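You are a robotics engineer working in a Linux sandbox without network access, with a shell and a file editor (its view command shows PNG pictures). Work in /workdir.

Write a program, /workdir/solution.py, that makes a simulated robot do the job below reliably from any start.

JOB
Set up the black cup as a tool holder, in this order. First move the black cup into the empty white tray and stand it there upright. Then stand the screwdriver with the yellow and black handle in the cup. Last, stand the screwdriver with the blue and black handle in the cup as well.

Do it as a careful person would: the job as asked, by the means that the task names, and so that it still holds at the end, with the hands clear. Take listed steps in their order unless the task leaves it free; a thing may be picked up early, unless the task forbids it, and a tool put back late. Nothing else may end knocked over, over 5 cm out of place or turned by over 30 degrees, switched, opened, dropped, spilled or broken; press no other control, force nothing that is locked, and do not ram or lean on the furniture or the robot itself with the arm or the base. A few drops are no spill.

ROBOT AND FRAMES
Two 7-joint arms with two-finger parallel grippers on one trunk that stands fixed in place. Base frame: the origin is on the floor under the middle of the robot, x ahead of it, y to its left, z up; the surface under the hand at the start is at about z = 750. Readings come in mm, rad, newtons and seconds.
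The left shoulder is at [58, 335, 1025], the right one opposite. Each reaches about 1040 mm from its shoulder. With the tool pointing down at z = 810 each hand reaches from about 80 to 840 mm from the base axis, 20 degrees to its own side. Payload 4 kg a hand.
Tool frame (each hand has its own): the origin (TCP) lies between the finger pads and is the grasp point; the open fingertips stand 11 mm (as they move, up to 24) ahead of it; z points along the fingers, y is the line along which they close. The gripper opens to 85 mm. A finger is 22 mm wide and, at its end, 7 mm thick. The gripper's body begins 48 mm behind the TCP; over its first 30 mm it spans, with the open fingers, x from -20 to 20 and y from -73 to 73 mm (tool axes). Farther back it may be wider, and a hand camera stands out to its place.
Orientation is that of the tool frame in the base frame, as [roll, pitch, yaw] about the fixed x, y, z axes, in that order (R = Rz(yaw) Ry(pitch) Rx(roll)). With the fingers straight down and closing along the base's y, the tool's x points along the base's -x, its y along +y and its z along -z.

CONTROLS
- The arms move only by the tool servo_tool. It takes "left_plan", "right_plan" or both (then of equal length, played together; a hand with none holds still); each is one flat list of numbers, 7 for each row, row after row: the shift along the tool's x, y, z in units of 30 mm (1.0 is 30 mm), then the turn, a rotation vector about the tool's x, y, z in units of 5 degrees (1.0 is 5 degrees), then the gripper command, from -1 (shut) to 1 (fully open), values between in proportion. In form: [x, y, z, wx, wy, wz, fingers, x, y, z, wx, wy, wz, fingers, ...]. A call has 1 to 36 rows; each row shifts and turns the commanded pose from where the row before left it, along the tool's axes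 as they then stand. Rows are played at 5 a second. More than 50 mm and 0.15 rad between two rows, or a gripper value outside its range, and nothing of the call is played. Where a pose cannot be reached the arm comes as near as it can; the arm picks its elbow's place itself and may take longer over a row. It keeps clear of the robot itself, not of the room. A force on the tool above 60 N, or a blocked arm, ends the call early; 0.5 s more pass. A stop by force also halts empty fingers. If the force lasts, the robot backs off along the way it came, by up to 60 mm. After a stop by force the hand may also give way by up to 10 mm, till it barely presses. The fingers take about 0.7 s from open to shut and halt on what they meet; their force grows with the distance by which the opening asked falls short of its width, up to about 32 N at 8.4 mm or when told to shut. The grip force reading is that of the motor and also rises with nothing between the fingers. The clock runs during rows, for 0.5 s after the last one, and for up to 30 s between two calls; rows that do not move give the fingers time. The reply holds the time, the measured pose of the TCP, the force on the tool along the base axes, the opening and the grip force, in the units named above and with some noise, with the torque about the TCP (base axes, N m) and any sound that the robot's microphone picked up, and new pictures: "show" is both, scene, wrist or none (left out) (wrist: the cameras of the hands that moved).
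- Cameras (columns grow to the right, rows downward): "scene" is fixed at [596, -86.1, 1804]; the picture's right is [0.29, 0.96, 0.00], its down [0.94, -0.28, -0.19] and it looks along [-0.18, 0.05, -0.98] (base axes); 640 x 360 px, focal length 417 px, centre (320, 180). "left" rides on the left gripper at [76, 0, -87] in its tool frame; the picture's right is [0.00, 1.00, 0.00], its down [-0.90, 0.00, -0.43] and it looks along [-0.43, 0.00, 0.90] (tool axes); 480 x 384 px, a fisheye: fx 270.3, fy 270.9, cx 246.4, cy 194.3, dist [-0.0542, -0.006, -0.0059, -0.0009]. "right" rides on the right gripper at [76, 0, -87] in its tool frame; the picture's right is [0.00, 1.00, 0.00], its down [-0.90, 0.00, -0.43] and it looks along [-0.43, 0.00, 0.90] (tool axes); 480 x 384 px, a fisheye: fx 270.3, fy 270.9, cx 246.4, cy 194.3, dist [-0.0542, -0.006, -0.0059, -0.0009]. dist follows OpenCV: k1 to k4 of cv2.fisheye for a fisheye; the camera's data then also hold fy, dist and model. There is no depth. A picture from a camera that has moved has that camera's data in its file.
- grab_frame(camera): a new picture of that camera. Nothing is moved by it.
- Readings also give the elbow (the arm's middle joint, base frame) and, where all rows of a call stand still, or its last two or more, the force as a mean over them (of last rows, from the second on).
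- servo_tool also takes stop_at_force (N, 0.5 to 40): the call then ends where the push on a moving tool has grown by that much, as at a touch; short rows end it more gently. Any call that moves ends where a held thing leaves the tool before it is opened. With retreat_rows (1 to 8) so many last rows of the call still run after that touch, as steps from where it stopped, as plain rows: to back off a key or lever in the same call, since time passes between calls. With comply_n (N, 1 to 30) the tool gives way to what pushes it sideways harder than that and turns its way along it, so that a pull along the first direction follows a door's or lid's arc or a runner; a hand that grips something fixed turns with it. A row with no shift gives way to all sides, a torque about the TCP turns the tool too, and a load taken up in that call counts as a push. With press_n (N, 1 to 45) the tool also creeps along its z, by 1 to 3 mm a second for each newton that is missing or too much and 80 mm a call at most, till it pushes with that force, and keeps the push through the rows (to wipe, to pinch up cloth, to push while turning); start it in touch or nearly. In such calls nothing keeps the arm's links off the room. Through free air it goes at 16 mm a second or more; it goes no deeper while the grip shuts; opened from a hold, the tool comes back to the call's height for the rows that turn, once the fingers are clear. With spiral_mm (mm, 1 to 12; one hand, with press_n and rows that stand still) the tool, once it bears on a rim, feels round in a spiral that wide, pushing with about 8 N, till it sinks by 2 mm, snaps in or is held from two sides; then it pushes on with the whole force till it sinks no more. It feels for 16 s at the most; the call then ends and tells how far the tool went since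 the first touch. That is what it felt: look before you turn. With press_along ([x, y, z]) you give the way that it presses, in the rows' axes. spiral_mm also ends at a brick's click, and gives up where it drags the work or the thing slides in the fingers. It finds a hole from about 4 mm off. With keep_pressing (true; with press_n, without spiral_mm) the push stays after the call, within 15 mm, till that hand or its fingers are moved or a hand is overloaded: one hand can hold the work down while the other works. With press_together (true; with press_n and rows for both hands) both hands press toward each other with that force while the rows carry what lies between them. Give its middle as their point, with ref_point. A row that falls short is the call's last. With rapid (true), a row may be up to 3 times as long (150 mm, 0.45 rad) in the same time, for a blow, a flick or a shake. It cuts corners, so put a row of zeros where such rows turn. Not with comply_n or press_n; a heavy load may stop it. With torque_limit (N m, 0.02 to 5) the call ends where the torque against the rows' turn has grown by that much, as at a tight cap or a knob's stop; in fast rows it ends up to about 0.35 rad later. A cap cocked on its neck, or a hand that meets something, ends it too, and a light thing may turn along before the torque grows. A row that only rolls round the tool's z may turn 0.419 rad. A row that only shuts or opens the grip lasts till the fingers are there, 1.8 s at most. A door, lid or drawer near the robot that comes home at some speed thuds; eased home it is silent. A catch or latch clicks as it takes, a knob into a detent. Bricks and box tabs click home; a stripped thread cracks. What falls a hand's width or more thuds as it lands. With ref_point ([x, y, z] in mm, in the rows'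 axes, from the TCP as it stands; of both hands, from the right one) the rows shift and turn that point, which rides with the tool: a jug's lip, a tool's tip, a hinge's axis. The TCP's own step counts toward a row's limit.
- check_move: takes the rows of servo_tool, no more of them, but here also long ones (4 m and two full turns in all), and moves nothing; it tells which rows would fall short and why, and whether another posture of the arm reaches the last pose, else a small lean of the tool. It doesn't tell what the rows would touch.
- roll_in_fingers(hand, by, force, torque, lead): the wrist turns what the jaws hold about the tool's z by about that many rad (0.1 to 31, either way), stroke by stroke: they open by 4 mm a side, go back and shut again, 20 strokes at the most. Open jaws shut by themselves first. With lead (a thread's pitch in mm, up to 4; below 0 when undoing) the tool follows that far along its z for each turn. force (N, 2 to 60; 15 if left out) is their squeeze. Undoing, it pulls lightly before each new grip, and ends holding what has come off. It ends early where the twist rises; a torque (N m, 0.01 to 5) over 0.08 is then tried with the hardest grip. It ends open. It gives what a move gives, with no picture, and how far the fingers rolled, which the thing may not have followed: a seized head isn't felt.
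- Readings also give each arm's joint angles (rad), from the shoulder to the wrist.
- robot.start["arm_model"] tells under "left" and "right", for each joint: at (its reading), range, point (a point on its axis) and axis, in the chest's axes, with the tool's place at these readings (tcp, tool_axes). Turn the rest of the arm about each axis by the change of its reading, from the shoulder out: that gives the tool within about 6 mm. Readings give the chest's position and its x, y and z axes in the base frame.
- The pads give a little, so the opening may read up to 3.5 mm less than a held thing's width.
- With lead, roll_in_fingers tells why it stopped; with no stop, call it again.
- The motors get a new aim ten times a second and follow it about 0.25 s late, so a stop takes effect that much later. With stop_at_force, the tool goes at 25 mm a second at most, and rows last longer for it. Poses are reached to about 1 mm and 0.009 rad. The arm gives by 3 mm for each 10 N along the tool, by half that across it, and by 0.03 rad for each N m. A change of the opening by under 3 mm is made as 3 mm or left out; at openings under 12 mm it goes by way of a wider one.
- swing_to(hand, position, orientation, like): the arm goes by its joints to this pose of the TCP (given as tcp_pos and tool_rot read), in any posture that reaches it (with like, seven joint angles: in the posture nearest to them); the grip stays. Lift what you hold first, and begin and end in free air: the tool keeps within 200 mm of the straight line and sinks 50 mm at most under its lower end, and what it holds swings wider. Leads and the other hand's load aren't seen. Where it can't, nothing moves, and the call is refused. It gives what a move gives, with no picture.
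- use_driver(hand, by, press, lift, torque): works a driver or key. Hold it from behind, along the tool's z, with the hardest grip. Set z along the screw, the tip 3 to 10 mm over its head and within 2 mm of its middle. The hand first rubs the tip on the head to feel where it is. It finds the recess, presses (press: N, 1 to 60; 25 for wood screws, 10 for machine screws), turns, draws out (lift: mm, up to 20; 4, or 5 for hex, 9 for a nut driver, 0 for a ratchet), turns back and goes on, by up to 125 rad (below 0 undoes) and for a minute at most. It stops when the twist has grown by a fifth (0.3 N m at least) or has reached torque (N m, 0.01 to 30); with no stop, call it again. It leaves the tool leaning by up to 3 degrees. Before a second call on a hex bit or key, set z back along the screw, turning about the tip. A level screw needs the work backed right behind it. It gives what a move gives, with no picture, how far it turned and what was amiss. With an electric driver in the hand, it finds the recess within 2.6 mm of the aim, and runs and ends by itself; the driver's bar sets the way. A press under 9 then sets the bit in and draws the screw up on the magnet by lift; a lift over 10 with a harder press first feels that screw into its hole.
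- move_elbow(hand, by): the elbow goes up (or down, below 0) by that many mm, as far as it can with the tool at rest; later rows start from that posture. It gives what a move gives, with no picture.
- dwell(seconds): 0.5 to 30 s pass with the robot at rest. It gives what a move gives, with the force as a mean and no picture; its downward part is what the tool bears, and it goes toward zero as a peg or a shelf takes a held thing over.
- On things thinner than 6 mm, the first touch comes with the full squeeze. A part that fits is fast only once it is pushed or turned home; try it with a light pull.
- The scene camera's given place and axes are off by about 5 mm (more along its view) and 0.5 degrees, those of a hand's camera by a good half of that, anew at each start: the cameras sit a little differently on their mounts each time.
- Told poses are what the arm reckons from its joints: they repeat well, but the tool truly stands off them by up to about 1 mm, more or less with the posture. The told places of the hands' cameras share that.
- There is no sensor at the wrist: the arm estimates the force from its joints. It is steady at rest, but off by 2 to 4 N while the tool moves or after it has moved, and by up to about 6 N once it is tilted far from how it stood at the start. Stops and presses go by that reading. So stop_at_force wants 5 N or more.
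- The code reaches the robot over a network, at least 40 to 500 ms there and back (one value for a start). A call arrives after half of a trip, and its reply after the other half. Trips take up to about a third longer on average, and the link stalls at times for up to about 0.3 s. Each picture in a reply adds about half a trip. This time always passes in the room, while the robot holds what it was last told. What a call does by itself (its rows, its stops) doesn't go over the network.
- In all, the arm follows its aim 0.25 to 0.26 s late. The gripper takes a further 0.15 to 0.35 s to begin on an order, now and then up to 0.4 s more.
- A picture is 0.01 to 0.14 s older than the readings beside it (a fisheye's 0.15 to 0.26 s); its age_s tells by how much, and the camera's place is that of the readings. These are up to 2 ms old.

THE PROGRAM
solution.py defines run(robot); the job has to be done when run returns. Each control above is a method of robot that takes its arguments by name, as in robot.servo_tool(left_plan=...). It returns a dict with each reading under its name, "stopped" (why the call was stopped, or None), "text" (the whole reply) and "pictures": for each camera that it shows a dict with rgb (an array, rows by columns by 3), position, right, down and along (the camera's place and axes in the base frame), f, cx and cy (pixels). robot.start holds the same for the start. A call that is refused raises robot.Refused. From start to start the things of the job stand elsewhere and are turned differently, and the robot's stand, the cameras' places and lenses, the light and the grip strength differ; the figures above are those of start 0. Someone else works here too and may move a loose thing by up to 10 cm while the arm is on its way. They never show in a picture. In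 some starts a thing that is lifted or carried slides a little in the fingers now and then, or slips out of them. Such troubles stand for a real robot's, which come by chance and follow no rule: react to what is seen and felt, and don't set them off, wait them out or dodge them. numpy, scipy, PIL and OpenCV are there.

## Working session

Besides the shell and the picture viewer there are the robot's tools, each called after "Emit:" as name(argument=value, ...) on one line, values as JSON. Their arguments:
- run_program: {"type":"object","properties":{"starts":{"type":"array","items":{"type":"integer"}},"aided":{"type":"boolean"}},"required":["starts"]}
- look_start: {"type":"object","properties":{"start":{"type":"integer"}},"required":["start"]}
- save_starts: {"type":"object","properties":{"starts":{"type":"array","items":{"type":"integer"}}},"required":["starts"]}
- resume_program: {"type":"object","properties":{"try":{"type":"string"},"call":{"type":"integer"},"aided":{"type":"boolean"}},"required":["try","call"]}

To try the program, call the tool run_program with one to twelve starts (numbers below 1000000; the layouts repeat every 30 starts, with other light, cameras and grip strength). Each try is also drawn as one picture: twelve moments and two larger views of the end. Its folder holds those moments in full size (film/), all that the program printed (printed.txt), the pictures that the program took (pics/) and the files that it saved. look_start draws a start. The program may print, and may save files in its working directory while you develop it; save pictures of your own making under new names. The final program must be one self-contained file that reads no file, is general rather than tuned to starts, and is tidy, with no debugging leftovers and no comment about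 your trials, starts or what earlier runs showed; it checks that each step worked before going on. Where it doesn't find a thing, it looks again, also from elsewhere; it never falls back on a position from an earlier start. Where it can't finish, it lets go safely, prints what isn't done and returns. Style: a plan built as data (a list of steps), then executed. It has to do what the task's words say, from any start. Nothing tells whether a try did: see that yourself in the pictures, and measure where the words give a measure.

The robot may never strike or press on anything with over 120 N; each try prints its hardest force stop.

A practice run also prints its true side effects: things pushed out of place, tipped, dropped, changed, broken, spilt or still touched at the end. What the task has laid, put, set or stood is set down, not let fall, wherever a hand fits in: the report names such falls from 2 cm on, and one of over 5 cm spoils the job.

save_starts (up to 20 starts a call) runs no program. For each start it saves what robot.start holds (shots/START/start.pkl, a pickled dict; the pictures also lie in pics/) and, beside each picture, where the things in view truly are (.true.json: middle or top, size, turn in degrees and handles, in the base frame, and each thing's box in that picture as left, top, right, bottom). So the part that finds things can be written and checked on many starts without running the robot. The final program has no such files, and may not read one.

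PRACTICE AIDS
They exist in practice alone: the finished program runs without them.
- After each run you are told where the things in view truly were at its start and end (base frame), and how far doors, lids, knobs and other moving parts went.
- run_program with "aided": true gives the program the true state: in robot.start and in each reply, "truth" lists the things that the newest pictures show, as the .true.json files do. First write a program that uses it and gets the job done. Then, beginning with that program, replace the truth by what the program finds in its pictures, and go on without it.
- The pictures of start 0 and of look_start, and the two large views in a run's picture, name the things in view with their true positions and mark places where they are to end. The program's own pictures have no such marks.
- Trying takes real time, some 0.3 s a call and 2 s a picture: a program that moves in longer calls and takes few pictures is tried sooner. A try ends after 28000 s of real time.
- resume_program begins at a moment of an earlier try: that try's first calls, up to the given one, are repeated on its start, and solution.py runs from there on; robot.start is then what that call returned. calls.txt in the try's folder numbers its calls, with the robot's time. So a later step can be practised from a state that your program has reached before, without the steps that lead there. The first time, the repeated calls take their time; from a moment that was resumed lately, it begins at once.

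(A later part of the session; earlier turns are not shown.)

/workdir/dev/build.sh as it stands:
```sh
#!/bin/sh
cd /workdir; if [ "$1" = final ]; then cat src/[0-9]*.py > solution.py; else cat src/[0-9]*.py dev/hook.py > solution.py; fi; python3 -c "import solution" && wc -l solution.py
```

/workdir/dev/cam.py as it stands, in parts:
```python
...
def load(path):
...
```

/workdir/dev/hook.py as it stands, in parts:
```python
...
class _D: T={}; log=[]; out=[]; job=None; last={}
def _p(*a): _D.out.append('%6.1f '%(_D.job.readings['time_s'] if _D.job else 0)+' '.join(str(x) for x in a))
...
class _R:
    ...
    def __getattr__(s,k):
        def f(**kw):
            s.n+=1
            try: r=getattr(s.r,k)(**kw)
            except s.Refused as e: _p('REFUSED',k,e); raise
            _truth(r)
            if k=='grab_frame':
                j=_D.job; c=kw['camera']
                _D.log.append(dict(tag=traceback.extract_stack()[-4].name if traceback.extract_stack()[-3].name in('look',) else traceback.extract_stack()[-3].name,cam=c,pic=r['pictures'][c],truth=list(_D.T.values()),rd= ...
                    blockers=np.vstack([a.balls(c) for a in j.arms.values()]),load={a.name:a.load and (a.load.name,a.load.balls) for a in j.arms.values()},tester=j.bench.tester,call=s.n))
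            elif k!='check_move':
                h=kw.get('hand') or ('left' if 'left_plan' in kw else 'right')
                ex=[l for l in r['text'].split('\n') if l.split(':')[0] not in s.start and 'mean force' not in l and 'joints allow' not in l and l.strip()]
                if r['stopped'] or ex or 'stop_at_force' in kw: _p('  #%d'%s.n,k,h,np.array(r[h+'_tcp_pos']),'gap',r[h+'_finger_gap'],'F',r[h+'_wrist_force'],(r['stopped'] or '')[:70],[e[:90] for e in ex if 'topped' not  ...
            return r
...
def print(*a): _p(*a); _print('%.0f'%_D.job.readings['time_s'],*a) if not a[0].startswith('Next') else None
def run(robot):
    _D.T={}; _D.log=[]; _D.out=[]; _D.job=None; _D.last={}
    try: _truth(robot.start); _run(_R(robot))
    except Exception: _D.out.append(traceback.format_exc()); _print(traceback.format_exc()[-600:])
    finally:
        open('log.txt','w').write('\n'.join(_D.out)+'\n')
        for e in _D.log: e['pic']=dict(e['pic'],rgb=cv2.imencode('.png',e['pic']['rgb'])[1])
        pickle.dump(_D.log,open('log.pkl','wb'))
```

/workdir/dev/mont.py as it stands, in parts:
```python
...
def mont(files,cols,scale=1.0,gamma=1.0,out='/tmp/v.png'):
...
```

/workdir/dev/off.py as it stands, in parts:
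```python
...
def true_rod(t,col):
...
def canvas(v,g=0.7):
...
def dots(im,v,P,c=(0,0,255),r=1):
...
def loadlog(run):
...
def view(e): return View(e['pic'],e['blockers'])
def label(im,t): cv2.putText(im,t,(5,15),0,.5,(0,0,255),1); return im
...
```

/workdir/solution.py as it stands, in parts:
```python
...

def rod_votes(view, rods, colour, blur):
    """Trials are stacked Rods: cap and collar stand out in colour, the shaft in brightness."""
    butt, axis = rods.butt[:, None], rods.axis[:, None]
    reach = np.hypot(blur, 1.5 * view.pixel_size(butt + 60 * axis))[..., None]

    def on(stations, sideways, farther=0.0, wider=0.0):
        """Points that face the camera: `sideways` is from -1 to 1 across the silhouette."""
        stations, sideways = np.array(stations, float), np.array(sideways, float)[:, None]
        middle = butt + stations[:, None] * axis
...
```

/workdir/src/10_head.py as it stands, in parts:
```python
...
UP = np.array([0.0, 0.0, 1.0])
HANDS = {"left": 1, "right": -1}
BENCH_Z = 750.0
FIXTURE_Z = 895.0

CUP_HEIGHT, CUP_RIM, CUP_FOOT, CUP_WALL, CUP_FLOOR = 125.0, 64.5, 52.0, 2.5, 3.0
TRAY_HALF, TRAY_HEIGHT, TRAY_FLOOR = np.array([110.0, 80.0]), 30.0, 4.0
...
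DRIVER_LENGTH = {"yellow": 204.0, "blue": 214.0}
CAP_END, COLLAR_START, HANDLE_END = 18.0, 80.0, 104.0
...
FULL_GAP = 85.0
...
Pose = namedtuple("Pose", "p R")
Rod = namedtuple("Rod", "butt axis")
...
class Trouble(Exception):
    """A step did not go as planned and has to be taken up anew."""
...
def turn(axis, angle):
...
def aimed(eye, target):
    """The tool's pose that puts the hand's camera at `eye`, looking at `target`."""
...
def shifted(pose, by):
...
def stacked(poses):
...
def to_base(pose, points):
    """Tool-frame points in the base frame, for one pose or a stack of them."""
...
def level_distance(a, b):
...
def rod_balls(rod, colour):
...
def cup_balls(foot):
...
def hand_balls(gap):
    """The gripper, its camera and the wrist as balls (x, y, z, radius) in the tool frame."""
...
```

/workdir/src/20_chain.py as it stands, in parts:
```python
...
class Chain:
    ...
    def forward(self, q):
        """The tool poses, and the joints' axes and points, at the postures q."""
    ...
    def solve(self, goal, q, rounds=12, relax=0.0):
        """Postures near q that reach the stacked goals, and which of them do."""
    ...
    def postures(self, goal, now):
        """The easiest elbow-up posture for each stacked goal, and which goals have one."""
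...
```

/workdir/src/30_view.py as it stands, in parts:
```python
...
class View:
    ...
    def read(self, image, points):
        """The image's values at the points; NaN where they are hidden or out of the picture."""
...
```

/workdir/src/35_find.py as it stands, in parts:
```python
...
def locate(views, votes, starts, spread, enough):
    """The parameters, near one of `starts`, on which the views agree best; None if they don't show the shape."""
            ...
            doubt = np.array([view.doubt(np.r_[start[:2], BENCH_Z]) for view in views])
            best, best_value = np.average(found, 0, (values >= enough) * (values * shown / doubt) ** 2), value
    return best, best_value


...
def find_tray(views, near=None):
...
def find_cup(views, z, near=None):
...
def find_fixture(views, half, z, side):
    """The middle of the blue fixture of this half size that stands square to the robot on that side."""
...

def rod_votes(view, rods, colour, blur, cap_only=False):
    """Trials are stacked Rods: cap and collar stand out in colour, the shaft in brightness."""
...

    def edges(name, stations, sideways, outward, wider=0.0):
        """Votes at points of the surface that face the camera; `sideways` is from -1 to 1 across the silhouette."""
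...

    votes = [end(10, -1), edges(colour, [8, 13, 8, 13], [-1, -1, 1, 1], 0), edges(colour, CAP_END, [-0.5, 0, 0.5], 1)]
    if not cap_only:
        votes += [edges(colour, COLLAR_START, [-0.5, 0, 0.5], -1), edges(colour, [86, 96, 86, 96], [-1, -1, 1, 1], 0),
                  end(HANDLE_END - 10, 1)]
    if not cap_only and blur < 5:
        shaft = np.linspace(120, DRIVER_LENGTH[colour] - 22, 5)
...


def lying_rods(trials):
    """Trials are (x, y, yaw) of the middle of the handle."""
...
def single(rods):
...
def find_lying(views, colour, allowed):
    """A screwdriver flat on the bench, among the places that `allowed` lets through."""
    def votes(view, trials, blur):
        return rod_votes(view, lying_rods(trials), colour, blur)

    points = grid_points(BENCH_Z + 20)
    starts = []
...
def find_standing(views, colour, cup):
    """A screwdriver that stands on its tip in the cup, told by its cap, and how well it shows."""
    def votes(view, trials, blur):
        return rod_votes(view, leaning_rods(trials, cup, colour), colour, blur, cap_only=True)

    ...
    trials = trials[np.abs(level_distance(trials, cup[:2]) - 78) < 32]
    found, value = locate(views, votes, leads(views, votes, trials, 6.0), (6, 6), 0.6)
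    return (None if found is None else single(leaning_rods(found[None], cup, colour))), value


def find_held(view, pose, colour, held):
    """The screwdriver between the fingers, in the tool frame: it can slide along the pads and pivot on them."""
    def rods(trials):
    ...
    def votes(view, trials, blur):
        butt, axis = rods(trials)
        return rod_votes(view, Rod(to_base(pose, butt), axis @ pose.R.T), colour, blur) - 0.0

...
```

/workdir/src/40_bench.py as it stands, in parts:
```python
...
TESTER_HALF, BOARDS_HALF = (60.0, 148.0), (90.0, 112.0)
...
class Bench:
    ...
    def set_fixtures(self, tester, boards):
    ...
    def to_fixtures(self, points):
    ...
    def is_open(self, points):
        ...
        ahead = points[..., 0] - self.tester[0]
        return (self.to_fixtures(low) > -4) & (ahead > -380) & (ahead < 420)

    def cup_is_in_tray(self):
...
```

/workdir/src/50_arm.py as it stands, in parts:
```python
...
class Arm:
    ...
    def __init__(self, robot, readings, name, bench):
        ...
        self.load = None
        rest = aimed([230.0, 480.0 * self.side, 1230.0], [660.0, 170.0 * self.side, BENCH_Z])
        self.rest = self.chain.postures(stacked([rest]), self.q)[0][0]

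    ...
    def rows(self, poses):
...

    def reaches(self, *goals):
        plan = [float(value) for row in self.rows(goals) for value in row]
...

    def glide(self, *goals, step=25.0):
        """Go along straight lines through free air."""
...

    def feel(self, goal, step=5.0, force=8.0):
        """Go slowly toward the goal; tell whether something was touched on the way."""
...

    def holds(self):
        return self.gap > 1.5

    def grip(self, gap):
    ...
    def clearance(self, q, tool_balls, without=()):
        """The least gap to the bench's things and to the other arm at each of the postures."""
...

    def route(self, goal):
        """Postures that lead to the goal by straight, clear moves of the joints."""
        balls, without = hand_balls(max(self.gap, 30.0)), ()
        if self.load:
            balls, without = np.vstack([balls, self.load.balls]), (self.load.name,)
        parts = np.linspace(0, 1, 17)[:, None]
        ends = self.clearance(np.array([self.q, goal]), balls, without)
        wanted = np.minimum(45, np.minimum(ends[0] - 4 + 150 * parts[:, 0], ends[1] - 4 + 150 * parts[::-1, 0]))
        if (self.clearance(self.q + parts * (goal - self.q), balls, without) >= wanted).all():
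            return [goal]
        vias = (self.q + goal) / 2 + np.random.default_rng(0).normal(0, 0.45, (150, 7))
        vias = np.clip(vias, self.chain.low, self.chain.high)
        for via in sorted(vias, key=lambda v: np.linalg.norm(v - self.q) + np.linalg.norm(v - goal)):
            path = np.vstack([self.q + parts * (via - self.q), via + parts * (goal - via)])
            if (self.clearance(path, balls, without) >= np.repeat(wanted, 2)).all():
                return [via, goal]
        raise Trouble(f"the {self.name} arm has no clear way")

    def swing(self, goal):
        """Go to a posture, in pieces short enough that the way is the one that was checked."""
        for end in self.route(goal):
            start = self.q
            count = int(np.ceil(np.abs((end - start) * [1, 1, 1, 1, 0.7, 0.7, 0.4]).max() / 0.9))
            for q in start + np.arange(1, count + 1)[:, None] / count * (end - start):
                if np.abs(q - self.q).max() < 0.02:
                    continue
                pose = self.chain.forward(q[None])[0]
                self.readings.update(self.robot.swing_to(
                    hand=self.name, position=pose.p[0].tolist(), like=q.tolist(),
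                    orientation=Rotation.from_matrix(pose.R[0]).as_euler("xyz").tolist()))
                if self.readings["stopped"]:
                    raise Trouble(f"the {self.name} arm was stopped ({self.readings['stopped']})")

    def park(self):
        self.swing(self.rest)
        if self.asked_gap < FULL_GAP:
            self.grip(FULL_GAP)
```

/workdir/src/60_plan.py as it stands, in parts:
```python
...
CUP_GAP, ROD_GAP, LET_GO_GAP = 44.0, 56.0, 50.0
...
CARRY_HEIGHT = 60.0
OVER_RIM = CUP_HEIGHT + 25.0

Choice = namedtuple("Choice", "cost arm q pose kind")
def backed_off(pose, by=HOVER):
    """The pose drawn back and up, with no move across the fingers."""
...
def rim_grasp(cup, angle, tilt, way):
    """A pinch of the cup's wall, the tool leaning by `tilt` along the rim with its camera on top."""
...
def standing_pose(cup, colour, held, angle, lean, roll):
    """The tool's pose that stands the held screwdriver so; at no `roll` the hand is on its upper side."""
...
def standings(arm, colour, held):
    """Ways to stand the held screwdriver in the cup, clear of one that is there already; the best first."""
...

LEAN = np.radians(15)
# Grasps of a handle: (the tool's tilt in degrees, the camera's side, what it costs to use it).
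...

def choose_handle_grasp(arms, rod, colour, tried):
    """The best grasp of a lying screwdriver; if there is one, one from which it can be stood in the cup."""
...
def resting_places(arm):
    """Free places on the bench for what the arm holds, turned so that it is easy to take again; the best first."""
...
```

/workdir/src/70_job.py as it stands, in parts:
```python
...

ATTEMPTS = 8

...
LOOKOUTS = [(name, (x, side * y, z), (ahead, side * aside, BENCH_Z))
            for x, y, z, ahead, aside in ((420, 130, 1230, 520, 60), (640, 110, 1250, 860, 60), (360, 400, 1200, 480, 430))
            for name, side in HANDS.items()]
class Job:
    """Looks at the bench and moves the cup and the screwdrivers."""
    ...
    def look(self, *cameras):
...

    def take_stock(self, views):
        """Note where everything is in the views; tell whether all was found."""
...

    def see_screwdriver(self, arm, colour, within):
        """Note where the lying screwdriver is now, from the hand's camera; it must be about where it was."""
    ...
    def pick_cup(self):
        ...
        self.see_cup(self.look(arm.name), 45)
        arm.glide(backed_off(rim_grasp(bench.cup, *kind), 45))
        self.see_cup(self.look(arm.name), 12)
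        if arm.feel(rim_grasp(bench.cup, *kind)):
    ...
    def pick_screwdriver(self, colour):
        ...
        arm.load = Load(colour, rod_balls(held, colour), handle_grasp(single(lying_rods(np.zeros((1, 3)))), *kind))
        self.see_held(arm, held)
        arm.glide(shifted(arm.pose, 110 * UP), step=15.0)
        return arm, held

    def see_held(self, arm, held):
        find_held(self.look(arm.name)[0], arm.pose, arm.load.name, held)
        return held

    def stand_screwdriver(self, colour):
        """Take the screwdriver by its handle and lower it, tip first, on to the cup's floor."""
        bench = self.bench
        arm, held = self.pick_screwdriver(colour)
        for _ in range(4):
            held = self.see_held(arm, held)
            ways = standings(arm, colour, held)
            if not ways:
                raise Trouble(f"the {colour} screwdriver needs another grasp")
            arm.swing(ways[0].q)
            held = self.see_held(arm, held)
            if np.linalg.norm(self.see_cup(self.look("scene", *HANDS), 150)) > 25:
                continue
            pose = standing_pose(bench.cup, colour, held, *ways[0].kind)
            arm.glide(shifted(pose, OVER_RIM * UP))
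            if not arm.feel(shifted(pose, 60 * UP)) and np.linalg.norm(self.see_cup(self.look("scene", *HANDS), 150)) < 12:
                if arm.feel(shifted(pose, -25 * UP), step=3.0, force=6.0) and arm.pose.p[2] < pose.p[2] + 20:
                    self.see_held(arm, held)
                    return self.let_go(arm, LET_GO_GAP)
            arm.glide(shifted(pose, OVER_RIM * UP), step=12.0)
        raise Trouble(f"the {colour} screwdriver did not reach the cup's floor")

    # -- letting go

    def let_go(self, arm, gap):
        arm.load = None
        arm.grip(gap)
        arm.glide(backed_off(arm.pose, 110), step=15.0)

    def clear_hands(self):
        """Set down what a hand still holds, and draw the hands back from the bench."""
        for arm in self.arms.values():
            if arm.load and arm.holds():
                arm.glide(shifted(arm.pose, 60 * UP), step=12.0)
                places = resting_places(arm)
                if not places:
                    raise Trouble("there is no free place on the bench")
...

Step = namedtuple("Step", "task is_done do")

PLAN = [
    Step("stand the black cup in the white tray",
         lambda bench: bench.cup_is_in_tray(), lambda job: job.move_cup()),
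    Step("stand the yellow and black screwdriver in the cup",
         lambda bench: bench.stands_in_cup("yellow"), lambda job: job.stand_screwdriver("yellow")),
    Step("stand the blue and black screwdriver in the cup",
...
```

View /workdir/start0/pics/000_scene.png

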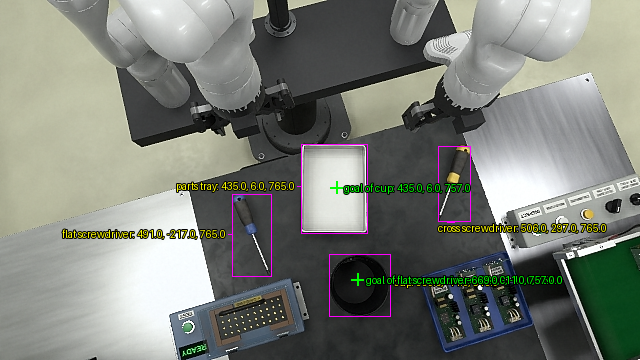

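```bash
cd /workdir && python3 - <<'EOF'
import re
def sub(f,a,b,n=1):
    s=open(f).read(); assert s.count(a)>=1,(f,a); open(f,'w').write(s.replace(a,b) if n==0 else s.replace(a,b,n))
sub('src/10_head.py','FIXTURE_Z = 895.0\n','')
f='src/35_find.py'
sub(f,'(values >= enough) * (values * shown / doubt) ** 2)','(values >= enough) * (values * shown / doubt ** 2) ** 2)')
sub(f,'def rod_votes(view, rods, colour, blur, cap_only=False):','def rod_votes(view, rods, colour, blur):')
sub(f,'''    votes = [end(10, -1), edges(colour, [8, 13, 8, 13], [-1, -1, 1, 1], 0), edges(colour, CAP_END, [-0.5, 0, 0.5], 1)]
    if not cap_only:
        votes += [edges(colour, COLLAR_START, [-0.5, 0, 0.5], -1), edges(colour, [86, 96, 86, 96], [-1, -1, 1, 1], 0),
                  end(HANDLE_END - 10, 1)]
    if not cap_only and blur < 5:''','''    votes = [end(10, -1), edges(colour, [8, 13, 8, 13], [-1, -1, 1, 1], 0), edges(colour, CAP_END, [-0.5, 0, 0.5], 1),
             edges(colour, COLLAR_START, [-0.5, 0, 0.5], -1), edges(colour, [86, 96, 86, 96], [-1, -1, 1, 1], 0),
             end(HANDLE_END - 10, 1)]
    if blur < 5:''')
sub(f,'''        return rod_votes(view, lying_rods(trials), colour, blur)

    points''','''        rods = lying_rods(trials)
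        handle = rods.butt[:, None] + np.array([[10.0], [50.0], [90.0]]) * rods.axis[:, None]
        return rod_votes(view, rods, colour, blur) * allowed(handle).all(1)[:, None]

    points''')
sub(f,'''    """A screwdriver that stands on its tip in the cup, told by its cap, and how well it shows."""''','''    """A screwdriver that stands on its tip in the cup, in views from above, and how well it shows."""''')
sub(f,'colour, blur, cap_only=True)','colour, blur)')
sub(f,'(6, 6), 0.6)\n    return (None if found is None else single(leaning','(6, 6), 0.45)\n    return (None if found is None else single(leaning')
sub(f,'colour, blur) - 0.0','colour, blur)')
sub('src/40_bench.py','self.to_fixtures(low) > -4','self.to_fixtures(low) > 3')
f='src/50_arm.py'
sub(f,'[660.0, 170.0 * self.side, BENCH_Z]','[570.0, 60.0 * self.side, BENCH_Z]')
s=open(f).read()
a=s.index('    def route(self, goal):'); b=s.index('    def park(self):')
s=s[:a]+'''    def route(self, goal):
        """Postures that lead to the goal by straight, clear moves of the joints."""
        balls, without = hand_balls(max(self.gap, 30.0)), ()
        if self.load:
            balls, without = np.vstack([balls, self.load.balls]), (self.load.name,)
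        parts = np.linspace(0, 1, 17)[:, None]
        ends = self.clearance(np.array([self.q, goal]), balls, without)
        wanted = np.minimum(35, np.minimum(ends[0] - 4 + 120 * parts[:, 0], ends[1] - 4 + 120 * parts[::-1, 0]))
        if (self.clearance(self.q + parts * (goal - self.q), balls, without) >= wanted).all():
            return [goal]
        for via in self.detours(goal):
            path = np.vstack([self.q + parts * (via - self.q), via + parts * (goal - via)])
            if (self.clearance(path, balls, without) >= np.repeat(wanted, 2)).all():
                return [via, goal]
        raise Trouble(f"the {self.name} arm has no clear way")

    def detours(self, goal):
        """Postures off the straight way to the goal, most of them with the tool higher; the nearest first."""
        rng = np.random.default_rng(0)
        straight = self.q + rng.uniform(0.1, 0.9, (200, 1)) * (goal - self.q)
        pose = self.chain.forward(straight)[0]
        offsets = rng.normal([-30, 0, 110], [80, 80, 70], (len(straight), 3))
        spins = turn(rng.normal(size=offsets.shape), 0.2)
        vias, good = self.chain.solve(Pose(pose.p + offsets, spins @ pose.R), straight)
        cost = np.linalg.norm(offsets, axis=1) / 300 + np.linalg.norm(vias - self.q, axis=1) + np.linalg.norm(vias - goal, axis=1)
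        return [vias[i] for i in np.argsort(cost) if good[i]]

    def swing(self, goal):
        """Go to a posture, in pieces short enough that the way is the one that was checked."""
        for end in self.route(goal):
            start = self.q
            count = int(np.ceil(np.abs((end - start) * [1, 1, 1, 1, 0.7, 0.7, 0.4]).max() / 0.9))
            for part in np.arange(1, count + 1) / count:
                self.swing_straight(start + part * (end - start))
                if self.load and not self.holds():
                    raise Trouble(f"the {self.name} hand lost what it held")

    def swing_straight(self, q):
        """Go to a posture near by; if the joints won't, take the tool along the same way by rows."""
        if np.abs(q - self.q).max() < 0.02:
            return
        way = [Pose(*parts) for parts in zip(*self.chain.forward(np.linspace(self.q, q, 7)[1:])[0])]
        try:
            self.readings.update(self.robot.swing_to(
                hand=self.name, position=way[-1].p.tolist(), like=q.tolist(),
                orientation=Rotation.from_matrix(way[-1].R).as_euler("xyz").tolist()))
        except self.robot.Refused:
            self.glide(*way)
        if self.readings["stopped"]:
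            raise Trouble(f"the {self.name} arm was stopped ({self.readings['stopped']})")

'''+s[b:]
a=s.index('    def reaches(self'); b=s.index('    def glide(self')
s=s[:a]+s[b:]
open(f,'w').write(s)

f='src/60_plan.py'
s=open(f).read()
a=s.index('LEAN = np.radians(15)'); b=s.index('def choose_handle_grasp')
blk=s[a:b].rstrip()+'\n'; s=s[:a]+s[b:]
s=s.replace('OVER_RIM = CUP_HEIGHT + 25.0\n','OVER_RIM = CUP_HEIGHT + 25.0\n'+blk)
open(f,'w').write(s)

f='src/70_job.py'
s=open(f).read()
a=s.index('    def take_stock(self'); b=s.index('    def see_screwdriver')
s=s[:a]+'''    def look_from(self, name, eye, target):
        """The view of a hand's camera from this place, if the arm can take it there."""
        arm = self.arms[name]
        q, good = arm.chain.postures(stacked([aimed(eye, target)]), arm.q)
        if not good[0] or arm.clearance(q, hand_balls(FULL_GAP))[0] < 30:
            return []
        arm.swing(q[0])
        views = self.look(name)
        arm.park()
        return views

    def find_holder(self, views):
        """Note where the fixtures, the cup and the tray are."""
        bench = self.bench
        if bench.tester is None:
            fixtures = find_fixture(views, TESTER_HALF, BENCH_Z + 35, -1), find_fixture(views, BOARDS_HALF, BENCH_Z + 18, 1)
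            if any(middle is None for middle in fixtures):
                return
            bench.set_fixtures(*fixtures)
        bench.cup = find_cup(views, BENCH_Z)
        bench.tray = find_tray(views if bench.cup is None else [view.without(cup_balls(bench.cup)) for view in views])
        if bench.cup_is_in_tray():
            bench.cup[2] += TRAY_FLOOR

    def find_screwdrivers(self, views, from_above):
        """Note where the screwdrivers are: in the cup, or else on the bench."""
        bench = self.bench
        bench.rods = {}
        for colour in DRIVER_LENGTH:
            rod, value = find_standing(from_above, colour, bench.cup) if from_above else (None, 0.0)
            if value < 0.4:
                rod, value = find_lying(views, colour, bench.is_open)
            if value >= 0.3:
                bench.rods[colour] = rod

    def survey(self):
        """Find all things with the arms drawn back, and from other places if some don't show."""
        bench = self.bench
        for arm in self.arms.values():
            arm.park()
        views, from_above = self.look("scene", *HANDS), []
        for lookout in LOOKOUTS:
            self.find_holder(views)
            if bench.cup is not None and bench.tray is not None:
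                if self.tried and len(from_above) < 2:
                    name = sorted(HANDS, key=lambda hand: -HANDS[hand] * bench.cup[1])[len(from_above)]
                    from_above += self.look_from(name, bench.cup + [-40, 30 * HANDS[name], 425], bench.cup + 100 * UP)
                    self.find_holder(views + from_above)
                self.find_screwdrivers(views + from_above, from_above)
                if len(bench.rods) == len(DRIVER_LENGTH):
                    return
            views += self.look_from(*lookout)

    def see_cup(self, views, within, steady=0.0):
        """Note where the cup is now, unless within `steady` of where it was; tell how far it has moved."""
        cup = find_cup(views, self.bench.cup[2], self.bench.cup)
        moved = np.inf if cup is None else level_distance(cup, self.bench.cup)
        if moved > within:
            raise Trouble("the cup is not where it was")
        if moved > steady:
            self.bench.cup = cup
        return moved

'''+s[b:]
a=s.index('    def see_held(self'); b=s.index('Step = namedtuple')
s=s[:a]+'''    def see_held(self, arm, held):
        """The screwdriver in the tool frame: as it was taken, unless it shows to have slid."""
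        if not arm.holds():
            raise Trouble(f"the {arm.name} hand lost what it held")
        colour = arm.load.name
        seen, value = find_held(self.look(arm.name)[0], arm.pose, colour, held)
        if value > 0.6 and max(np.linalg.norm(seen.butt - held.butt), 50 * np.linalg.norm(seen.axis - held.axis)) > 12:
            arm.load = arm.load._replace(balls=rod_balls(seen, colour))
            return seen
        return held

    def stand_screwdriver(self, colour):
        """Take the screwdriver by its handle and lower it, tip first, on to the cup's floor."""
        bench = self.bench
        arm, held = self.pick_screwdriver(colour)

        def cup_stayed():
            return self.see_cup(self.look("scene", *HANDS), 150, steady=22) < 22

        for _ in range(4):
            held = self.see_held(arm, held)
            ways = standings(arm, colour, held)
            if not ways:
                raise Trouble(f"the {colour} screwdriver needs another grasp")
            arm.swing(ways[0].q)
            held = self.see_held(arm, held)
            if not cup_stayed():
                continue
            pose = standing_pose(bench.cup, colour, held, *ways[0].kind)
            arm.glide(shifted(pose, OVER_RIM * UP))
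            if not arm.feel(shifted(pose, 60 * UP)) and cup_stayed():
                if arm.feel(shifted(pose, -25 * UP), step=3.0, force=6.0) and arm.pose.p[2] < pose.p[2] + 20:
                    bench.rods[colour] = Rod(to_base(arm.pose, held.butt[None])[0], arm.pose.R @ held.axis)
                    return self.let_go(arm, LET_GO_GAP)
            arm.glide(shifted(pose, OVER_RIM * UP), step=12.0)
        raise Trouble(f"the {colour} screwdriver did not reach the cup's floor")

    # -- letting go

    def let_go(self, arm, gap):
        arm.load = None
        arm.grip(gap)
        arm.back_off()

    def clear_hands(self):
        """Set down what a hand still holds, and draw the hands back from the bench."""
        for arm in self.arms.values():
            if arm.load and arm.holds():
                arm.glide(shifted(arm.pose, 60 * UP), step=12.0)
                places = resting_places(arm)
                if not places:
                    raise Trouble("there is no free place on the bench")
                arm.swing(places[0].q)
                arm.feel(shifted(places[0].pose, -15 * UP), step=3.0, force=6.0)
            if arm.asked_gap == 0.0:
                self.let_go(arm, max(CUP_GAP, arm.gap + 20))
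            elif arm.clearance(arm.q[None], hand_balls(arm.gap))[0] < 15:
                arm.back_off()


'''+s[b:]
s=s.replace('        self.see_held(arm, held)\n        arm.glide(shifted(arm.pose, 110','        arm.glide(shifted(arm.pose, 110')
s=s.replace('''backed_off(rim_grasp(bench.cup, *kind), 45))
        self.see_cup(self.look(arm.name), 12)''','''backed_off(rim_grasp(bench.cup, *kind), 45))
        self.see_cup(self.look(arm.name), 20)''')
a=s.index('def run(robot):')
s=s[:a]+'''def run(robot):
    job = Job(robot)
    to_do = PLAN
    for attempts_left in range(ATTEMPTS, -1, -1):
        try:
            job.clear_hands()
            job.survey()
            to_do = [step for step in PLAN if not step.is_done(job.bench)]
            if not to_do or not attempts_left:
                break
            print(f"Next: {to_do[0].task}.")
            to_do[0].do(job)
        except (Trouble, robot.Refused) as trouble:
            print(f"Trouble: {trouble}.")
    print("Not done: " + "; ".join(step.task for step in to_do) + "." if to_do else "The job is done.")
'''
s=s.replace('ATTEMPTS = 8','ATTEMPTS = 10')
open(f,'w').write(s)
sub('src/50_arm.py','    def holds(self):','''    def back_off(self):
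        self.glide(backed_off(self.pose, 110), step=15.0)

    def holds(self):''')
sub('dev/hook.py',"_p('REFUSED',k,e)","_p('REFUSED',k,e,kw if k=='swing_to' else '',[a.q for a in _D.job.arms.values()])")
sub('dev/hook.py',"if 'mean force' not in l" if False else "'mean force' not in l","'mean force' not in l and 'mean force' not in l.replace('_',' ')")
EOF
grep -n "mean force" dev/hook.py | cut -c1-250; sed -n 44,50p runs/008_start1/calls.txt | cut -c1-200; dev/build.sh
```

```text
37:                ex=[l for l in r['text'].split('\n') if l.split(':')[0] not in s.start and 'mean force' not in l and 'mean force' not in l.replace('_',' ') and 'joints allow' not in l and l.strip()]
44 119.8 s servo_tool
45 120.0 s grab_frame
46 122.7 s servo_tool
47 122.9 s grab_frame
48 127.3 s swing_to
49 129.9 s swing_to
50 130.2 s grab_frame
1295 solution.py
```

Emit:
run_program(starts=[2,3,4,5,6,7], aided=true)

```text
start 2: the program ran to its end; ended at 1122 s after 248 calls; force stops 0; side effects: none; picture: runs/009_start2/film.png
truly, at the start (base frame, mm): cup middle [769.0, -21.0, 813.0], turned -39.0 degrees; parts tray middle [411.0, 0.0, 765.0], turned -90.0 degrees; cross screwdriver middle [429.0, 316.0, 765.0], turned 122.0 degrees; flat screwdriver middle [439.0, -196.0, 765.0], turned -40.0 degrees; tester hood middle [673.0, -265.0, 837.0], turned to -0.0 degrees (shut 0.0, open 92.0); power board middle [626.0, 182.0, 781.0], turned -90.0 degrees; power board middle [626.0, 255.0, 781.0], turned -92.0 degrees
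truly, at the end (base frame, mm): cup middle [413.0, 3.0, 817.0], turned -38.0 degrees; parts tray middle [411.0, 0.0, 765.0], turned -90.0 degrees; cross screwdriver middle [444.0, -18.0, 857.0], turned 153.0 degrees; flat screwdriver middle [439.0, -196.0, 765.0], turned -40.0 degrees
truly, parts that move: tester hood turns from 0 (shut) to 92 (open) degrees: -0 at the start, -0 to -0 on the way, -0 at the end; test button slides from 0 (shut) to 3 (open) mm: -0 at the start, -0 to -0 on the way, -0 at the end; tool drawer slides from 0 (shut) to 380 (open) mm: 0 at the start, 0 to 0 on the way, 0 at the end; inspect button slides from 0 (shut) to 3 (open) mm: -0 at the start, -0 to -0 on the way, -0 at the end; read code button slides from 0 (shut) to 3 (open) mm: -0 at the start, -0 to -0 on the way, -0 at the end; calibrate button slides from 0 (shut) to 3 (open) mm: -0 at the start, -0 to -0 on the way, -0 at the end; blue bar lamp switch turns from -35 (shut) to 35 (open) degrees: 35 at the start, 35 to 35 on the way, 35 at the end; stock cupboard door turns from 0 (shut) to 110 (open) degrees: 0 at the start, 0 to 0 on the way, 0 at the end
271 Trouble: the yellow screwdriver is not where it was.
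376 Trouble: the yellow screwdriver is not where it was.
479 Trouble: the yellow screwdriver is not where it was.
590 Trouble: the yellow screwdriver is not where it was.
702 Trouble: the yellow screwdriver is not where it was.
816 Trouble: the yellow screwdriver is not where it was.
930 Trouble: the yellow screwdriver is not where it was.
1040 Trouble: the yellow screwdriver is not where it was.
1122 Not done: stand the yellow and black screwdriver in the cup; stand the blue and black screwdriver in the cup.

start 3: the program ran to its end; ended at 389 s after 98 calls; force stops 0; side effects: none; picture: runs/009_start3/film.png
truly, at the start (base frame, mm): cup middle [941.0, -18.0, 813.0], turned 159.0 degrees; parts tray middle [523.0, -28.0, 765.0], turned -77.0 degrees; cross screwdriver middle [510.0, 310.0, 765.0], turned 124.0 degrees; flat screwdriver middle [581.0, -336.0, 765.0], turned 0.0 degrees
truly, at the end (base frame, mm): cup middle [515.0, -17.0, 817.0], turned -169.0 degrees; parts tray middle [523.0, -28.0, 765.0], turned -77.0 degrees; cross screwdriver middle [505.0, -53.0, 857.0], turned 78.0 degrees; flat screwdriver middle [581.0, -336.0, 765.0], turned 0.0 degrees
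truly, parts that move: test button slides from 0 (shut) to 3 (open) mm: -0 at the start, -0 to -0 on the way, -0 at the end; tester hood turns from 0 (shut) to 92 (open) degrees: -0 at the start, -0 to -0 on the way, -0 at the end; belt speed dial turns from -90 (shut) to 90 (open) degrees: 0 at the start, 0 to 0 on the way, 0 at the end; tool drawer slides from 0 (shut) to 380 (open) mm: 0 at the start, 0 to 0 on the way, 0 at the end; inspect button slides from 0 (shut) to 3 (open) mm: -0 at the start, -0 to -0 on the way, -0 at the end; read code button slides from 0 (shut) to 3 (open) mm: -0 at the start, -0 to -0 on the way, -0 at the end; calibrate button slides from 0 (shut) to 3 (open) mm: -0 at the start, -0 to -0 on the way, -0 at the end; blue bar lamp switch turns from -35 (shut) to 35 (open) degrees: 35 at the start, 35 to 35 on the way, 35 at the end
136 Trouble: the yellow screwdriver is not to be seen.
167 Trouble: the yellow screwdriver is not to be seen.
199 Trouble: the yellow screwdriver is not to be seen.
230 Trouble: the yellow screwdriver is not to be seen.
262 Trouble: the yellow screwdriver is not to be seen.
294 Trouble: the yellow screwdriver is not to be seen.
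325 Trouble: the yellow screwdriver is not to be seen.
357 Trouble: the yellow screwdriver is not to be seen.
388 Not done: stand the yellow and black screwdriver in the cup; stand the blue and black screwdriver in the cup.

start 4: the program ran to its end; ended at 388 s after 131 calls; force stops 0; side effects: none; picture: runs/009_start4/film.png
truly, at the start (base frame, mm): cup middle [896.0, -132.0, 813.0], turned 39.0 degrees; parts tray middle [482.0, -144.0, 765.0], turned -148.0 degrees; cross screwdriver middle [434.0, 352.0, 765.0], turned -99.0 degrees; flat screwdriver middle [471.0, -368.0, 765.0], turned 24.0 degrees; tester hood middle [723.0, -265.0, 837.0], turned to -0.0 degrees (shut 0.0, open 92.0)
truly, at the end (base frame, mm): cup middle [476.0, -110.0, 817.0], turned 58.0 degrees; parts tray middle [482.0, -144.0, 765.0], turned -148.0 degrees; cross screwdriver middle [505.0, -136.0, 858.0], turned 133.0 degrees; flat screwdriver middle [471.0, -368.0, 765.0], turned 24.0 degrees
truly, parts that move: tester hood turns from 0 (shut) to 92 (open) degrees: -0 at the start, -0 to -0 on the way, -0 at the end; test button slides from 0 (shut) to 3 (open) mm: -0 at the start, -0 to -0 on the way, -0 at the end; belt speed dial turns from -90 (shut) to 90 (open) degrees: 0 at the start, 0 to 0 on the way, 0 at the end; main switch turns from 0 (shut) to 90 (open) degrees: 90 at the start, 90 to 90 on the way, 90 at the end; tool drawer slides from 0 (shut) to 380 (open) mm: 0 at the start, 0 to 0 on the way, 0 at the end; inspect button slides from 0 (shut) to 3 (open) mm: -0 at the start, -0 to -0 on the way, -0 at the end; read code button slides from 0 (shut) to 3 (open) mm: -0 at the start, -0 to -0 on the way, -0 at the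 end; calibrate button slides from 0 (shut) to 3 (open) mm: -0 at the start, -0 to -0 on the way, -0 at the end
48 Trouble: the cup is not where it was.
79 Trouble: the cup is not where it was.
196 Trouble: the yellow screwdriver is not to be seen.
228 Trouble: the yellow screwdriver is not to be seen.
260 Trouble: the yellow screwdriver is not to be seen.
292 Trouble: the yellow screwdriver is not to be seen.
324 Trouble: the yellow screwdriver is not to be seen.
356 Trouble: the yellow screwdriver is not to be seen.
388 Not done: stand the yellow and black screwdriver in the cup; stand the blue and black screwdriver in the cup.

start 5: the program ran to its end; ended at 387 s after 88 calls; force stops 0; side effects: none; picture: runs/009_start5/film.png
truly, at the start (base frame, mm): cup middle [737.0, -115.0, 813.0], turned 124.0 degrees; parts tray middle [492.0, -88.0, 765.0], turned -177.0 degrees; cross screwdriver middle [546.0, 330.0, 765.0], turned 82.0 degrees; flat screwdriver middle [554.0, -350.0, 765.0], turned -127.0 degrees; power board middle [716.0, 132.0, 781.0], turned -90.0 degrees; power board middle [716.0, 205.0, 781.0], turned -92.0 degrees; plug-in relay middle [734.0, 194.0, 771.0], turned -92.0 degrees
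truly, at the end (base frame, mm): cup middle [493.0, -88.0, 817.0], turned 142.0 degrees; parts tray middle [492.0, -88.0, 765.0], turned -177.0 degrees; cross screwdriver middle [517.0, -116.0, 856.0], turned 135.0 degrees; flat screwdriver middle [554.0, -350.0, 765.0], turned -127.0 degrees
truly, parts that move: tester hood turns from 0 (shut) to 92 (open) degrees: -0 at the start, -0 to -0 on the way, -0 at the end; test button slides from 0 (shut) to 3 (open) mm: -0 at the start, -0 to -0 on the way, -0 at the end; tool drawer slides from 0 (shut) to 380 (open) mm: 0 at the start, 0 to 0 on the way, 0 at the end; inspect button slides from 0 (shut) to 3 (open) mm: -0 at the start, -0 to -0 on the way, -0 at the end; read code button slides from 0 (shut) to 3 (open) mm: -0 at the start, -0 to -0 on the way, -0 at the end; calibrate button slides from 0 (shut) to 3 (open) mm: -0 at the start, -0 to -0 on the way, -0 at the end; blue bar lamp switch turns from -35 (shut) to 35 (open) degrees: 35 at the start, 35 to 35 on the way, 35 at the end; stock cupboard door turns from 0 (shut) to 110 (open) degrees: 0 at the start, 0 to 0 on the way, 0 at the end
141 Trouble: the yellow screwdriver is not to be seen.
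141 Trouble: the yellow screwdriver is not to be seen.
141 Trouble: the yellow screwdriver is not to be seen.
141 Trouble: the yellow screwdriver is not to be seen.
141 Trouble: the yellow screwdriver is not to be seen.
141 Trouble: the yellow screwdriver is not to be seen.
141 Trouble: the yellow screwdriver is not to be seen.
141 Trouble: the yellow screwdriver is not to be seen.
141 Not done: stand the yellow and black screwdriver in the cup; stand the blue and black screwdriver in the cup.

start 6: the program ran to its end; ended at 397 s after 99 calls; force stops 0; side effects: none; picture: runs/009_start6/film.png
truly, at the start (base frame, mm): cup middle [991.0, -70.0, 813.0], turned 97.0 degrees; parts tray middle [616.0, 3.0, 765.0], turned 1.0 degrees; cross screwdriver middle [527.0, 434.0, 765.0], turned 42.0 degrees; flat screwdriver middle [576.0, -348.0, 765.0], turned 24.0 degrees
truly, at the end (base frame, mm): cup middle [609.0, 0.0, 817.0], turned 130.0 degrees; parts tray middle [616.0, 3.0, 765.0], turned 1.0 degrees; cross screwdriver middle [609.0, 10.0, 842.0], turned -89.0 degrees; flat screwdriver middle [576.0, -348.0, 765.0], turned 24.0 degrees
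truly, parts that move: test button slides from 0 (shut) to 3 (open) mm: -0 at the start, -0 to -0 on the way, -0 at the end; tester hood turns from 0 (shut) to 92 (open) degrees: -0 at the start, -0 to -0 on the way, -0 at the end; tool drawer slides from 0 (shut) to 380 (open) mm: 0 at the start, 0 to 0 on the way, 0 at the end; inspect button slides from 0 (shut) to 3 (open) mm: -0 at the start, -0 to -0 on the way, -0 at the end; read code button slides from 0 (shut) to 3 (open) mm: -0 at the start, -0 to -0 on the way, -0 at the end; calibrate button slides from 0 (shut) to 3 (open) mm: -0 at the start, -0 to -0 on the way, -0 at the end; blue bar lamp switch turns from -35 (shut) to 35 (open) degrees: 35 at the start, 35 to 35 on the way, 35 at the end; stock cupboard door turns from 0 (shut) to 110 (open) degrees: 0 at the start, 0 to 0 on the way, 0 at the end
144 Trouble: the yellow screwdriver is not to be seen.
175 Trouble: the yellow screwdriver is not to be seen.
207 Trouble: the yellow screwdriver is not to be seen.
239 Trouble: the yellow screwdriver is not to be seen.
270 Trouble: the yellow screwdriver is not to be seen.
302 Trouble: the yellow screwdriver is not to be seen.
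333 Trouble: the yellow screwdriver is not to be seen.
365 Trouble: the yellow screwdriver is not to be seen.
397 Not done: stand the yellow and black screwdriver in the cup; stand the blue and black screwdriver in the cup.

start 7: the program ran to its end; ended at 396 s after 97 calls; force stops 0; side effects: none; picture: runs/009_start7/film.png
truly, at the start (base frame, mm): cup middle [977.0, 74.0, 813.0], turned -31.0 degrees; parts tray middle [618.0, 40.0, 765.0], turned 86.0 degrees; cross screwdriver middle [676.0, 328.0, 765.0], turned -69.0 degrees; flat screwdriver middle [578.0, -321.0, 765.0], turned 80.0 degrees
truly, at the end (base frame, mm): cup middle [615.0, 33.0, 817.0], turned -66.0 degrees; parts tray middle [618.0, 40.0, 765.0], turned 86.0 degrees; cross screwdriver middle [624.0, 37.0, 842.0], turned -151.0 degrees; flat screwdriver middle [578.0, -321.0, 765.0], turned 80.0 degrees
truly, parts that move: inspect button slides from 0 (shut) to 3 (open) mm: -0 at the start, -0 to -0 on the way, -0 at the end; read code button slides from 0 (shut) to 3 (open) mm: -0 at the start, -0 to -0 on the way, -0 at the end; calibrate button slides from 0 (shut) to 3 (open) mm: -0 at the start, -0 to -0 on the way, -0 at the end; tester hood turns from 0 (shut) to 92 (open) degrees: -0 at the start, -0 to -0 on the way, -0 at the end; tool drawer slides from 0 (shut) to 380 (open) mm: 0 at the start, 0 to 0 on the way, 0 at the end; blue bar lamp switch turns from -35 (shut) to 35 (open) degrees: 35 at the start, 35 to 35 on the way, 35 at the end; ring light dial turns from -100 (shut) to 100 (open) degrees: 100 at the start, 100 to 100 on the way, 100 at the end; test button slides from 0 (shut) to 3 (open) mm: -0 at the start, -0 to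 -0 on the way, -0 at the end
146 Trouble: the yellow screwdriver is not to be seen.
177 Trouble: the yellow screwdriver is not to be seen.
208 Trouble: the yellow screwdriver is not to be seen.
240 Trouble: the yellow screwdriver is not to be seen.
271 Trouble: the yellow screwdriver is not to be seen.
302 Trouble: the yellow screwdriver is not to be seen.
333 Trouble: the yellow screwdriver is not to be seen.
364 Trouble: the yellow screwdriver is not to be seen.
395 Not done: stand the yellow and black screwdriver in the cup; stand the blue and black screwdriver in the cup.
```

```bash
cd /workdir && for n in 2 3 4 5 6 7; do echo == $n; grep -n "find_standing yellow\|TRUTH cross\|REFUSED\|choose" runs/009_start$n/log.txt | head -6 | cut -c1-200; done; grep -n "TRUTH\|find_cup\|Trouble" runs/009_start4/log.txt | head -24 | cut -c1-160
cat > /tmp/t9.py <<'EOF'
exec(open('/workdir/dev/off.py').read())
ims=[]
for n in (2,3,4,5,6,7):
    L=loadlog(f'009_start{n}')
    c=[(i,e) for i,e in enumerate(L) if e['tag']=='look_from' and e['T']['cross screwdriver']['centre'][2]>800]
    if not c: print(n,'none',set(e['tag'] for e in L)); continue
    i,e=c[0]; v=view(e); im=canvas(v); r=true_rod(e['T']['cross screwdriver'],'yellow')
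    dots(im,v,[r.butt+s*r.axis for s in (0,18,80,104,204)]); ims.append(label(im,f'{n} {i} {e["cam"]}'))
mont(ims,3)
EOF
python3 /tmp/t9.py; cat dev/mont.py
```

```text
== 2
3:   0.0    TRUTH cross screwdriver [429.0, 316.0, 765.0] yaw 122.0 tilt 0
10:  28.1    choose_cup_grasp right [135.  15.] c0.5 [pic 2, 2.2s]
24: 109.4    find_standing yellow None [pic 15, 0.0s]
29: 109.4    choose_handle_grasp right b30 w1 s42 c1.8 [pic 15, 1.7s]
40: 157.9    TRUTH cross screwdriver [444.0, -18.0, 857.0] yaw 153.0 tilt 70
45: 205.2    find_standing yellow None [pic 29, 0.2s]
== 3
3:   0.0    TRUTH cross screwdriver [510.0, 310.0, 765.0] yaw 124.0 tilt 0
10:  28.1    choose_cup_grasp right [270.  42.] c1.7 [pic 2, 2.2s]
27:  81.4    choose_handle_grasp left b30 w1 s42 c1.6 [pic 14, 2.8s]
38: 124.8    TRUTH cross screwdriver [505.0, -53.0, 857.0] yaw 78.0 tilt 69
== 4
3:   0.0    TRUTH cross screwdriver [434.0, 352.0, 765.0] yaw -99.0 tilt 0
10:  27.6    choose_cup_grasp right [255.  25.] c0.9 [pic 2, 5.0s]
23:  57.2    choose_cup_grasp right [270.  35.] c1.2 [pic 8, 3.1s]
37:  88.0    choose_cup_grasp right [105.  35.] c1.2 [pic 14, 2.5s]
55: 142.5    choose_handle_grasp left b28 w-1 s42 c1.3 [pic 29, 4.4s]
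66: 183.8    TRUTH cross screwdriver [505.0, -136.0, 858.0] yaw 133.0 tilt 72
== 5
3:   0.0    TRUTH cross screwdriver [546.0, 330.0, 765.0] yaw 82.0 tilt 0
10:  28.1    choose_cup_grasp right [210.   0.] c0.3 [pic 2, 6.3s]
27:  74.9    choose_handle_grasp right b38 w1 s42 c1.0 [pic 14, 2.3s]
38: 124.6    TRUTH cross screwdriver [517.0, -116.0, 856.0] yaw 135.0 tilt 68
== 6
3:   0.0    TRUTH cross screwdriver [527.0, 434.0, 765.0] yaw 42.0 tilt 0
10:  28.6    choose_cup_grasp right [270.  48.] c2.2 [pic 2, 5.2s]
27:  83.5    choose_handle_grasp right b38 w1 s42 c1.0 [pic 14, 2.8s]
32: 112.0 REFUSED swing_to it found no way there; nothing moved {'hand': 'right', 'position': [579.8858617638718, 64.70188400827463, 1102.7476079116584], 'like': [0.48726222996199753, 0.61692369662724
39: 133.9    TRUTH cross screwdriver [609.0, 10.0, 842.0] yaw -89.0 tilt 49
== 7
3:   0.0    TRUTH cross screwdriver [676.0, 328.0, 765.0] yaw -69.0 tilt 0
10:  27.7    choose_cup_grasp left [90. 48.] c2.1 [pic 2, 4.6s]
28:  77.1    choose_handle_grasp left b45 w1 s42 c2.3 [pic 14, 3.8s]
39: 128.9    TRUTH cross screwdriver [624.0, 37.0, 842.0] yaw -151.0 tilt 52
1:   0.0    TRUTH cup [896.0, -132.0, 813.0] yaw 39.0 tilt 0
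2:   0.0    TRUTH parts tray [482.0, -144.0, 765.0] yaw -148.0 tilt 0
3:   0.0    TRUTH cross screwdriver [434.0, 352.0, 765.0] yaw -99.0 tilt 0
4:   0.0    TRUTH flat screwdriver [471.0, -368.0, 765.0] yaw 24.0 tilt 0
5:  27.6    find_cup [ 890.8 -128.6  750. ] err [-5.2  3.4] [pic 2, 2.2s]
11:  43.7    find_cup [ 897.8 -129.3  750. ] err [1.8 2.7] [pic 3, 0.1s]
12:  44.9    find_cup [ 898.6 -131.   750. ] err [2.6 1. ] [pic 4, 0.1s]
14:  47.6    find_cup None [pic 5, 0.1s]
15:  47.6 Trouble: the cup is not where it was.
16:  57.2    find_cup [ 894.5 -130.9  750. ] err [-1.5  1.1] [pic 8, 0.6s]
18:  57.2    find_cup [ 894.5 -130.9  750. ] err [-1.5  1.1] [pic 8, 0.5s]
24:  75.3    find_cup [ 899.  -129.9  750. ] err [3.  2.1] [pic 9, 0.1s]
25:  76.5    find_cup [ 897.5 -130.4  750. ] err [1.5 1.6] [pic 10, 0.1s]
27:  79.1    find_cup None [pic 11, 0.1s]
28:  79.1 Trouble: the cup is not where it was.
29:  79.1    TRUTH cup [894.0, -140.0, 813.0] yaw 38.0 tilt 0
30:  88.0    find_cup [ 900.3 -145.   750. ] err [ 6.3 -5. ] [pic 14, 1.4s]
32:  88.0    find_cup [ 900.3 -145.   750. ] err [ 6.3 -5. ] [pic 14, 1.7s]
38: 105.9    find_cup [ 897.2 -139.9  750. ] err [3.2 0.1] [pic 15, 0.1s]
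39: 107.0    find_cup [ 896.8 -139.9  750. ] err [2.8 0.1] [pic 16, 0.1s]
41: 109.7    find_cup [ 896.5 -142.   750. ] err [ 2.5 -2. ] [pic 17, 0.1s]
47: 128.7    TRUTH cup [476.0, -110.0, 817.0] yaw 58.0 tilt 0
48: 142.5    find_cup [ 478.4 -109.8  750. ] err [2.4 0.2] [pic 29, 1.5s]
50: 142.5    find_cup [ 478.4 -109.8  750. ] err [2.4 0.2] [pic 29, 1.0s]
3 none {'cup_stayed', 'pick_cup', 'see_held', 'see_screwdriver', 'see_tray', 'survey'}
4 none {'cup_stayed', 'pick_cup', 'see_held', 'see_screwdriver', 'see_tray', 'survey'}
5 none {'cup_stayed', 'pick_cup', 'see_held', 'see_screwdriver', 'see_tray', 'survey'}
6 none {'cup_stayed', 'pick_cup', 'see_held', 'see_screwdriver', 'see_tray', 'survey'}
7 none {'cup_stayed', 'pick_cup', 'see_held', 'see_screwdriver', 'see_tray', 'survey'}
import sys,numpy as np,cv2,glob
def mont(files,cols,scale=1.0,gamma=1.0,out='/tmp/v.png'):
    ims=[]
    for f in files:
        im=cv2.imread(f) if isinstance(f,str) else f
        im=(255*(im/255.)**gamma).astype(np.uint8)
        im=cv2.resize(im,None,fx=scale,fy=scale,interpolation=cv2.INTER_CUBIC if scale>1 else cv2.INTER_AREA)
        if isinstance(f,str): cv2.putText(im,f.split('/')[-1][:-4],(5,15),0,0.5,(0,0,255),1)
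        ims.append(im)
    H=max(i.shape[0] for i in ims);W=max(i.shape[1] for i in ims)
    rows=(len(ims)+cols-1)//cols
    M=np.zeros((rows*H,cols*W,3),np.uint8)
    for k,im in enumerate(ims):
        M[k//cols*H:k//cols*H+im.shape[0],k%cols*W:k%cols*W+im.shape[1]]=im
    cv2.imwrite(out,M)
if __name__=='__main__':
    mont(sys.argv[4:],int(sys.argv[1]),float(sys.argv[2]),float(sys.argv[3]))
```

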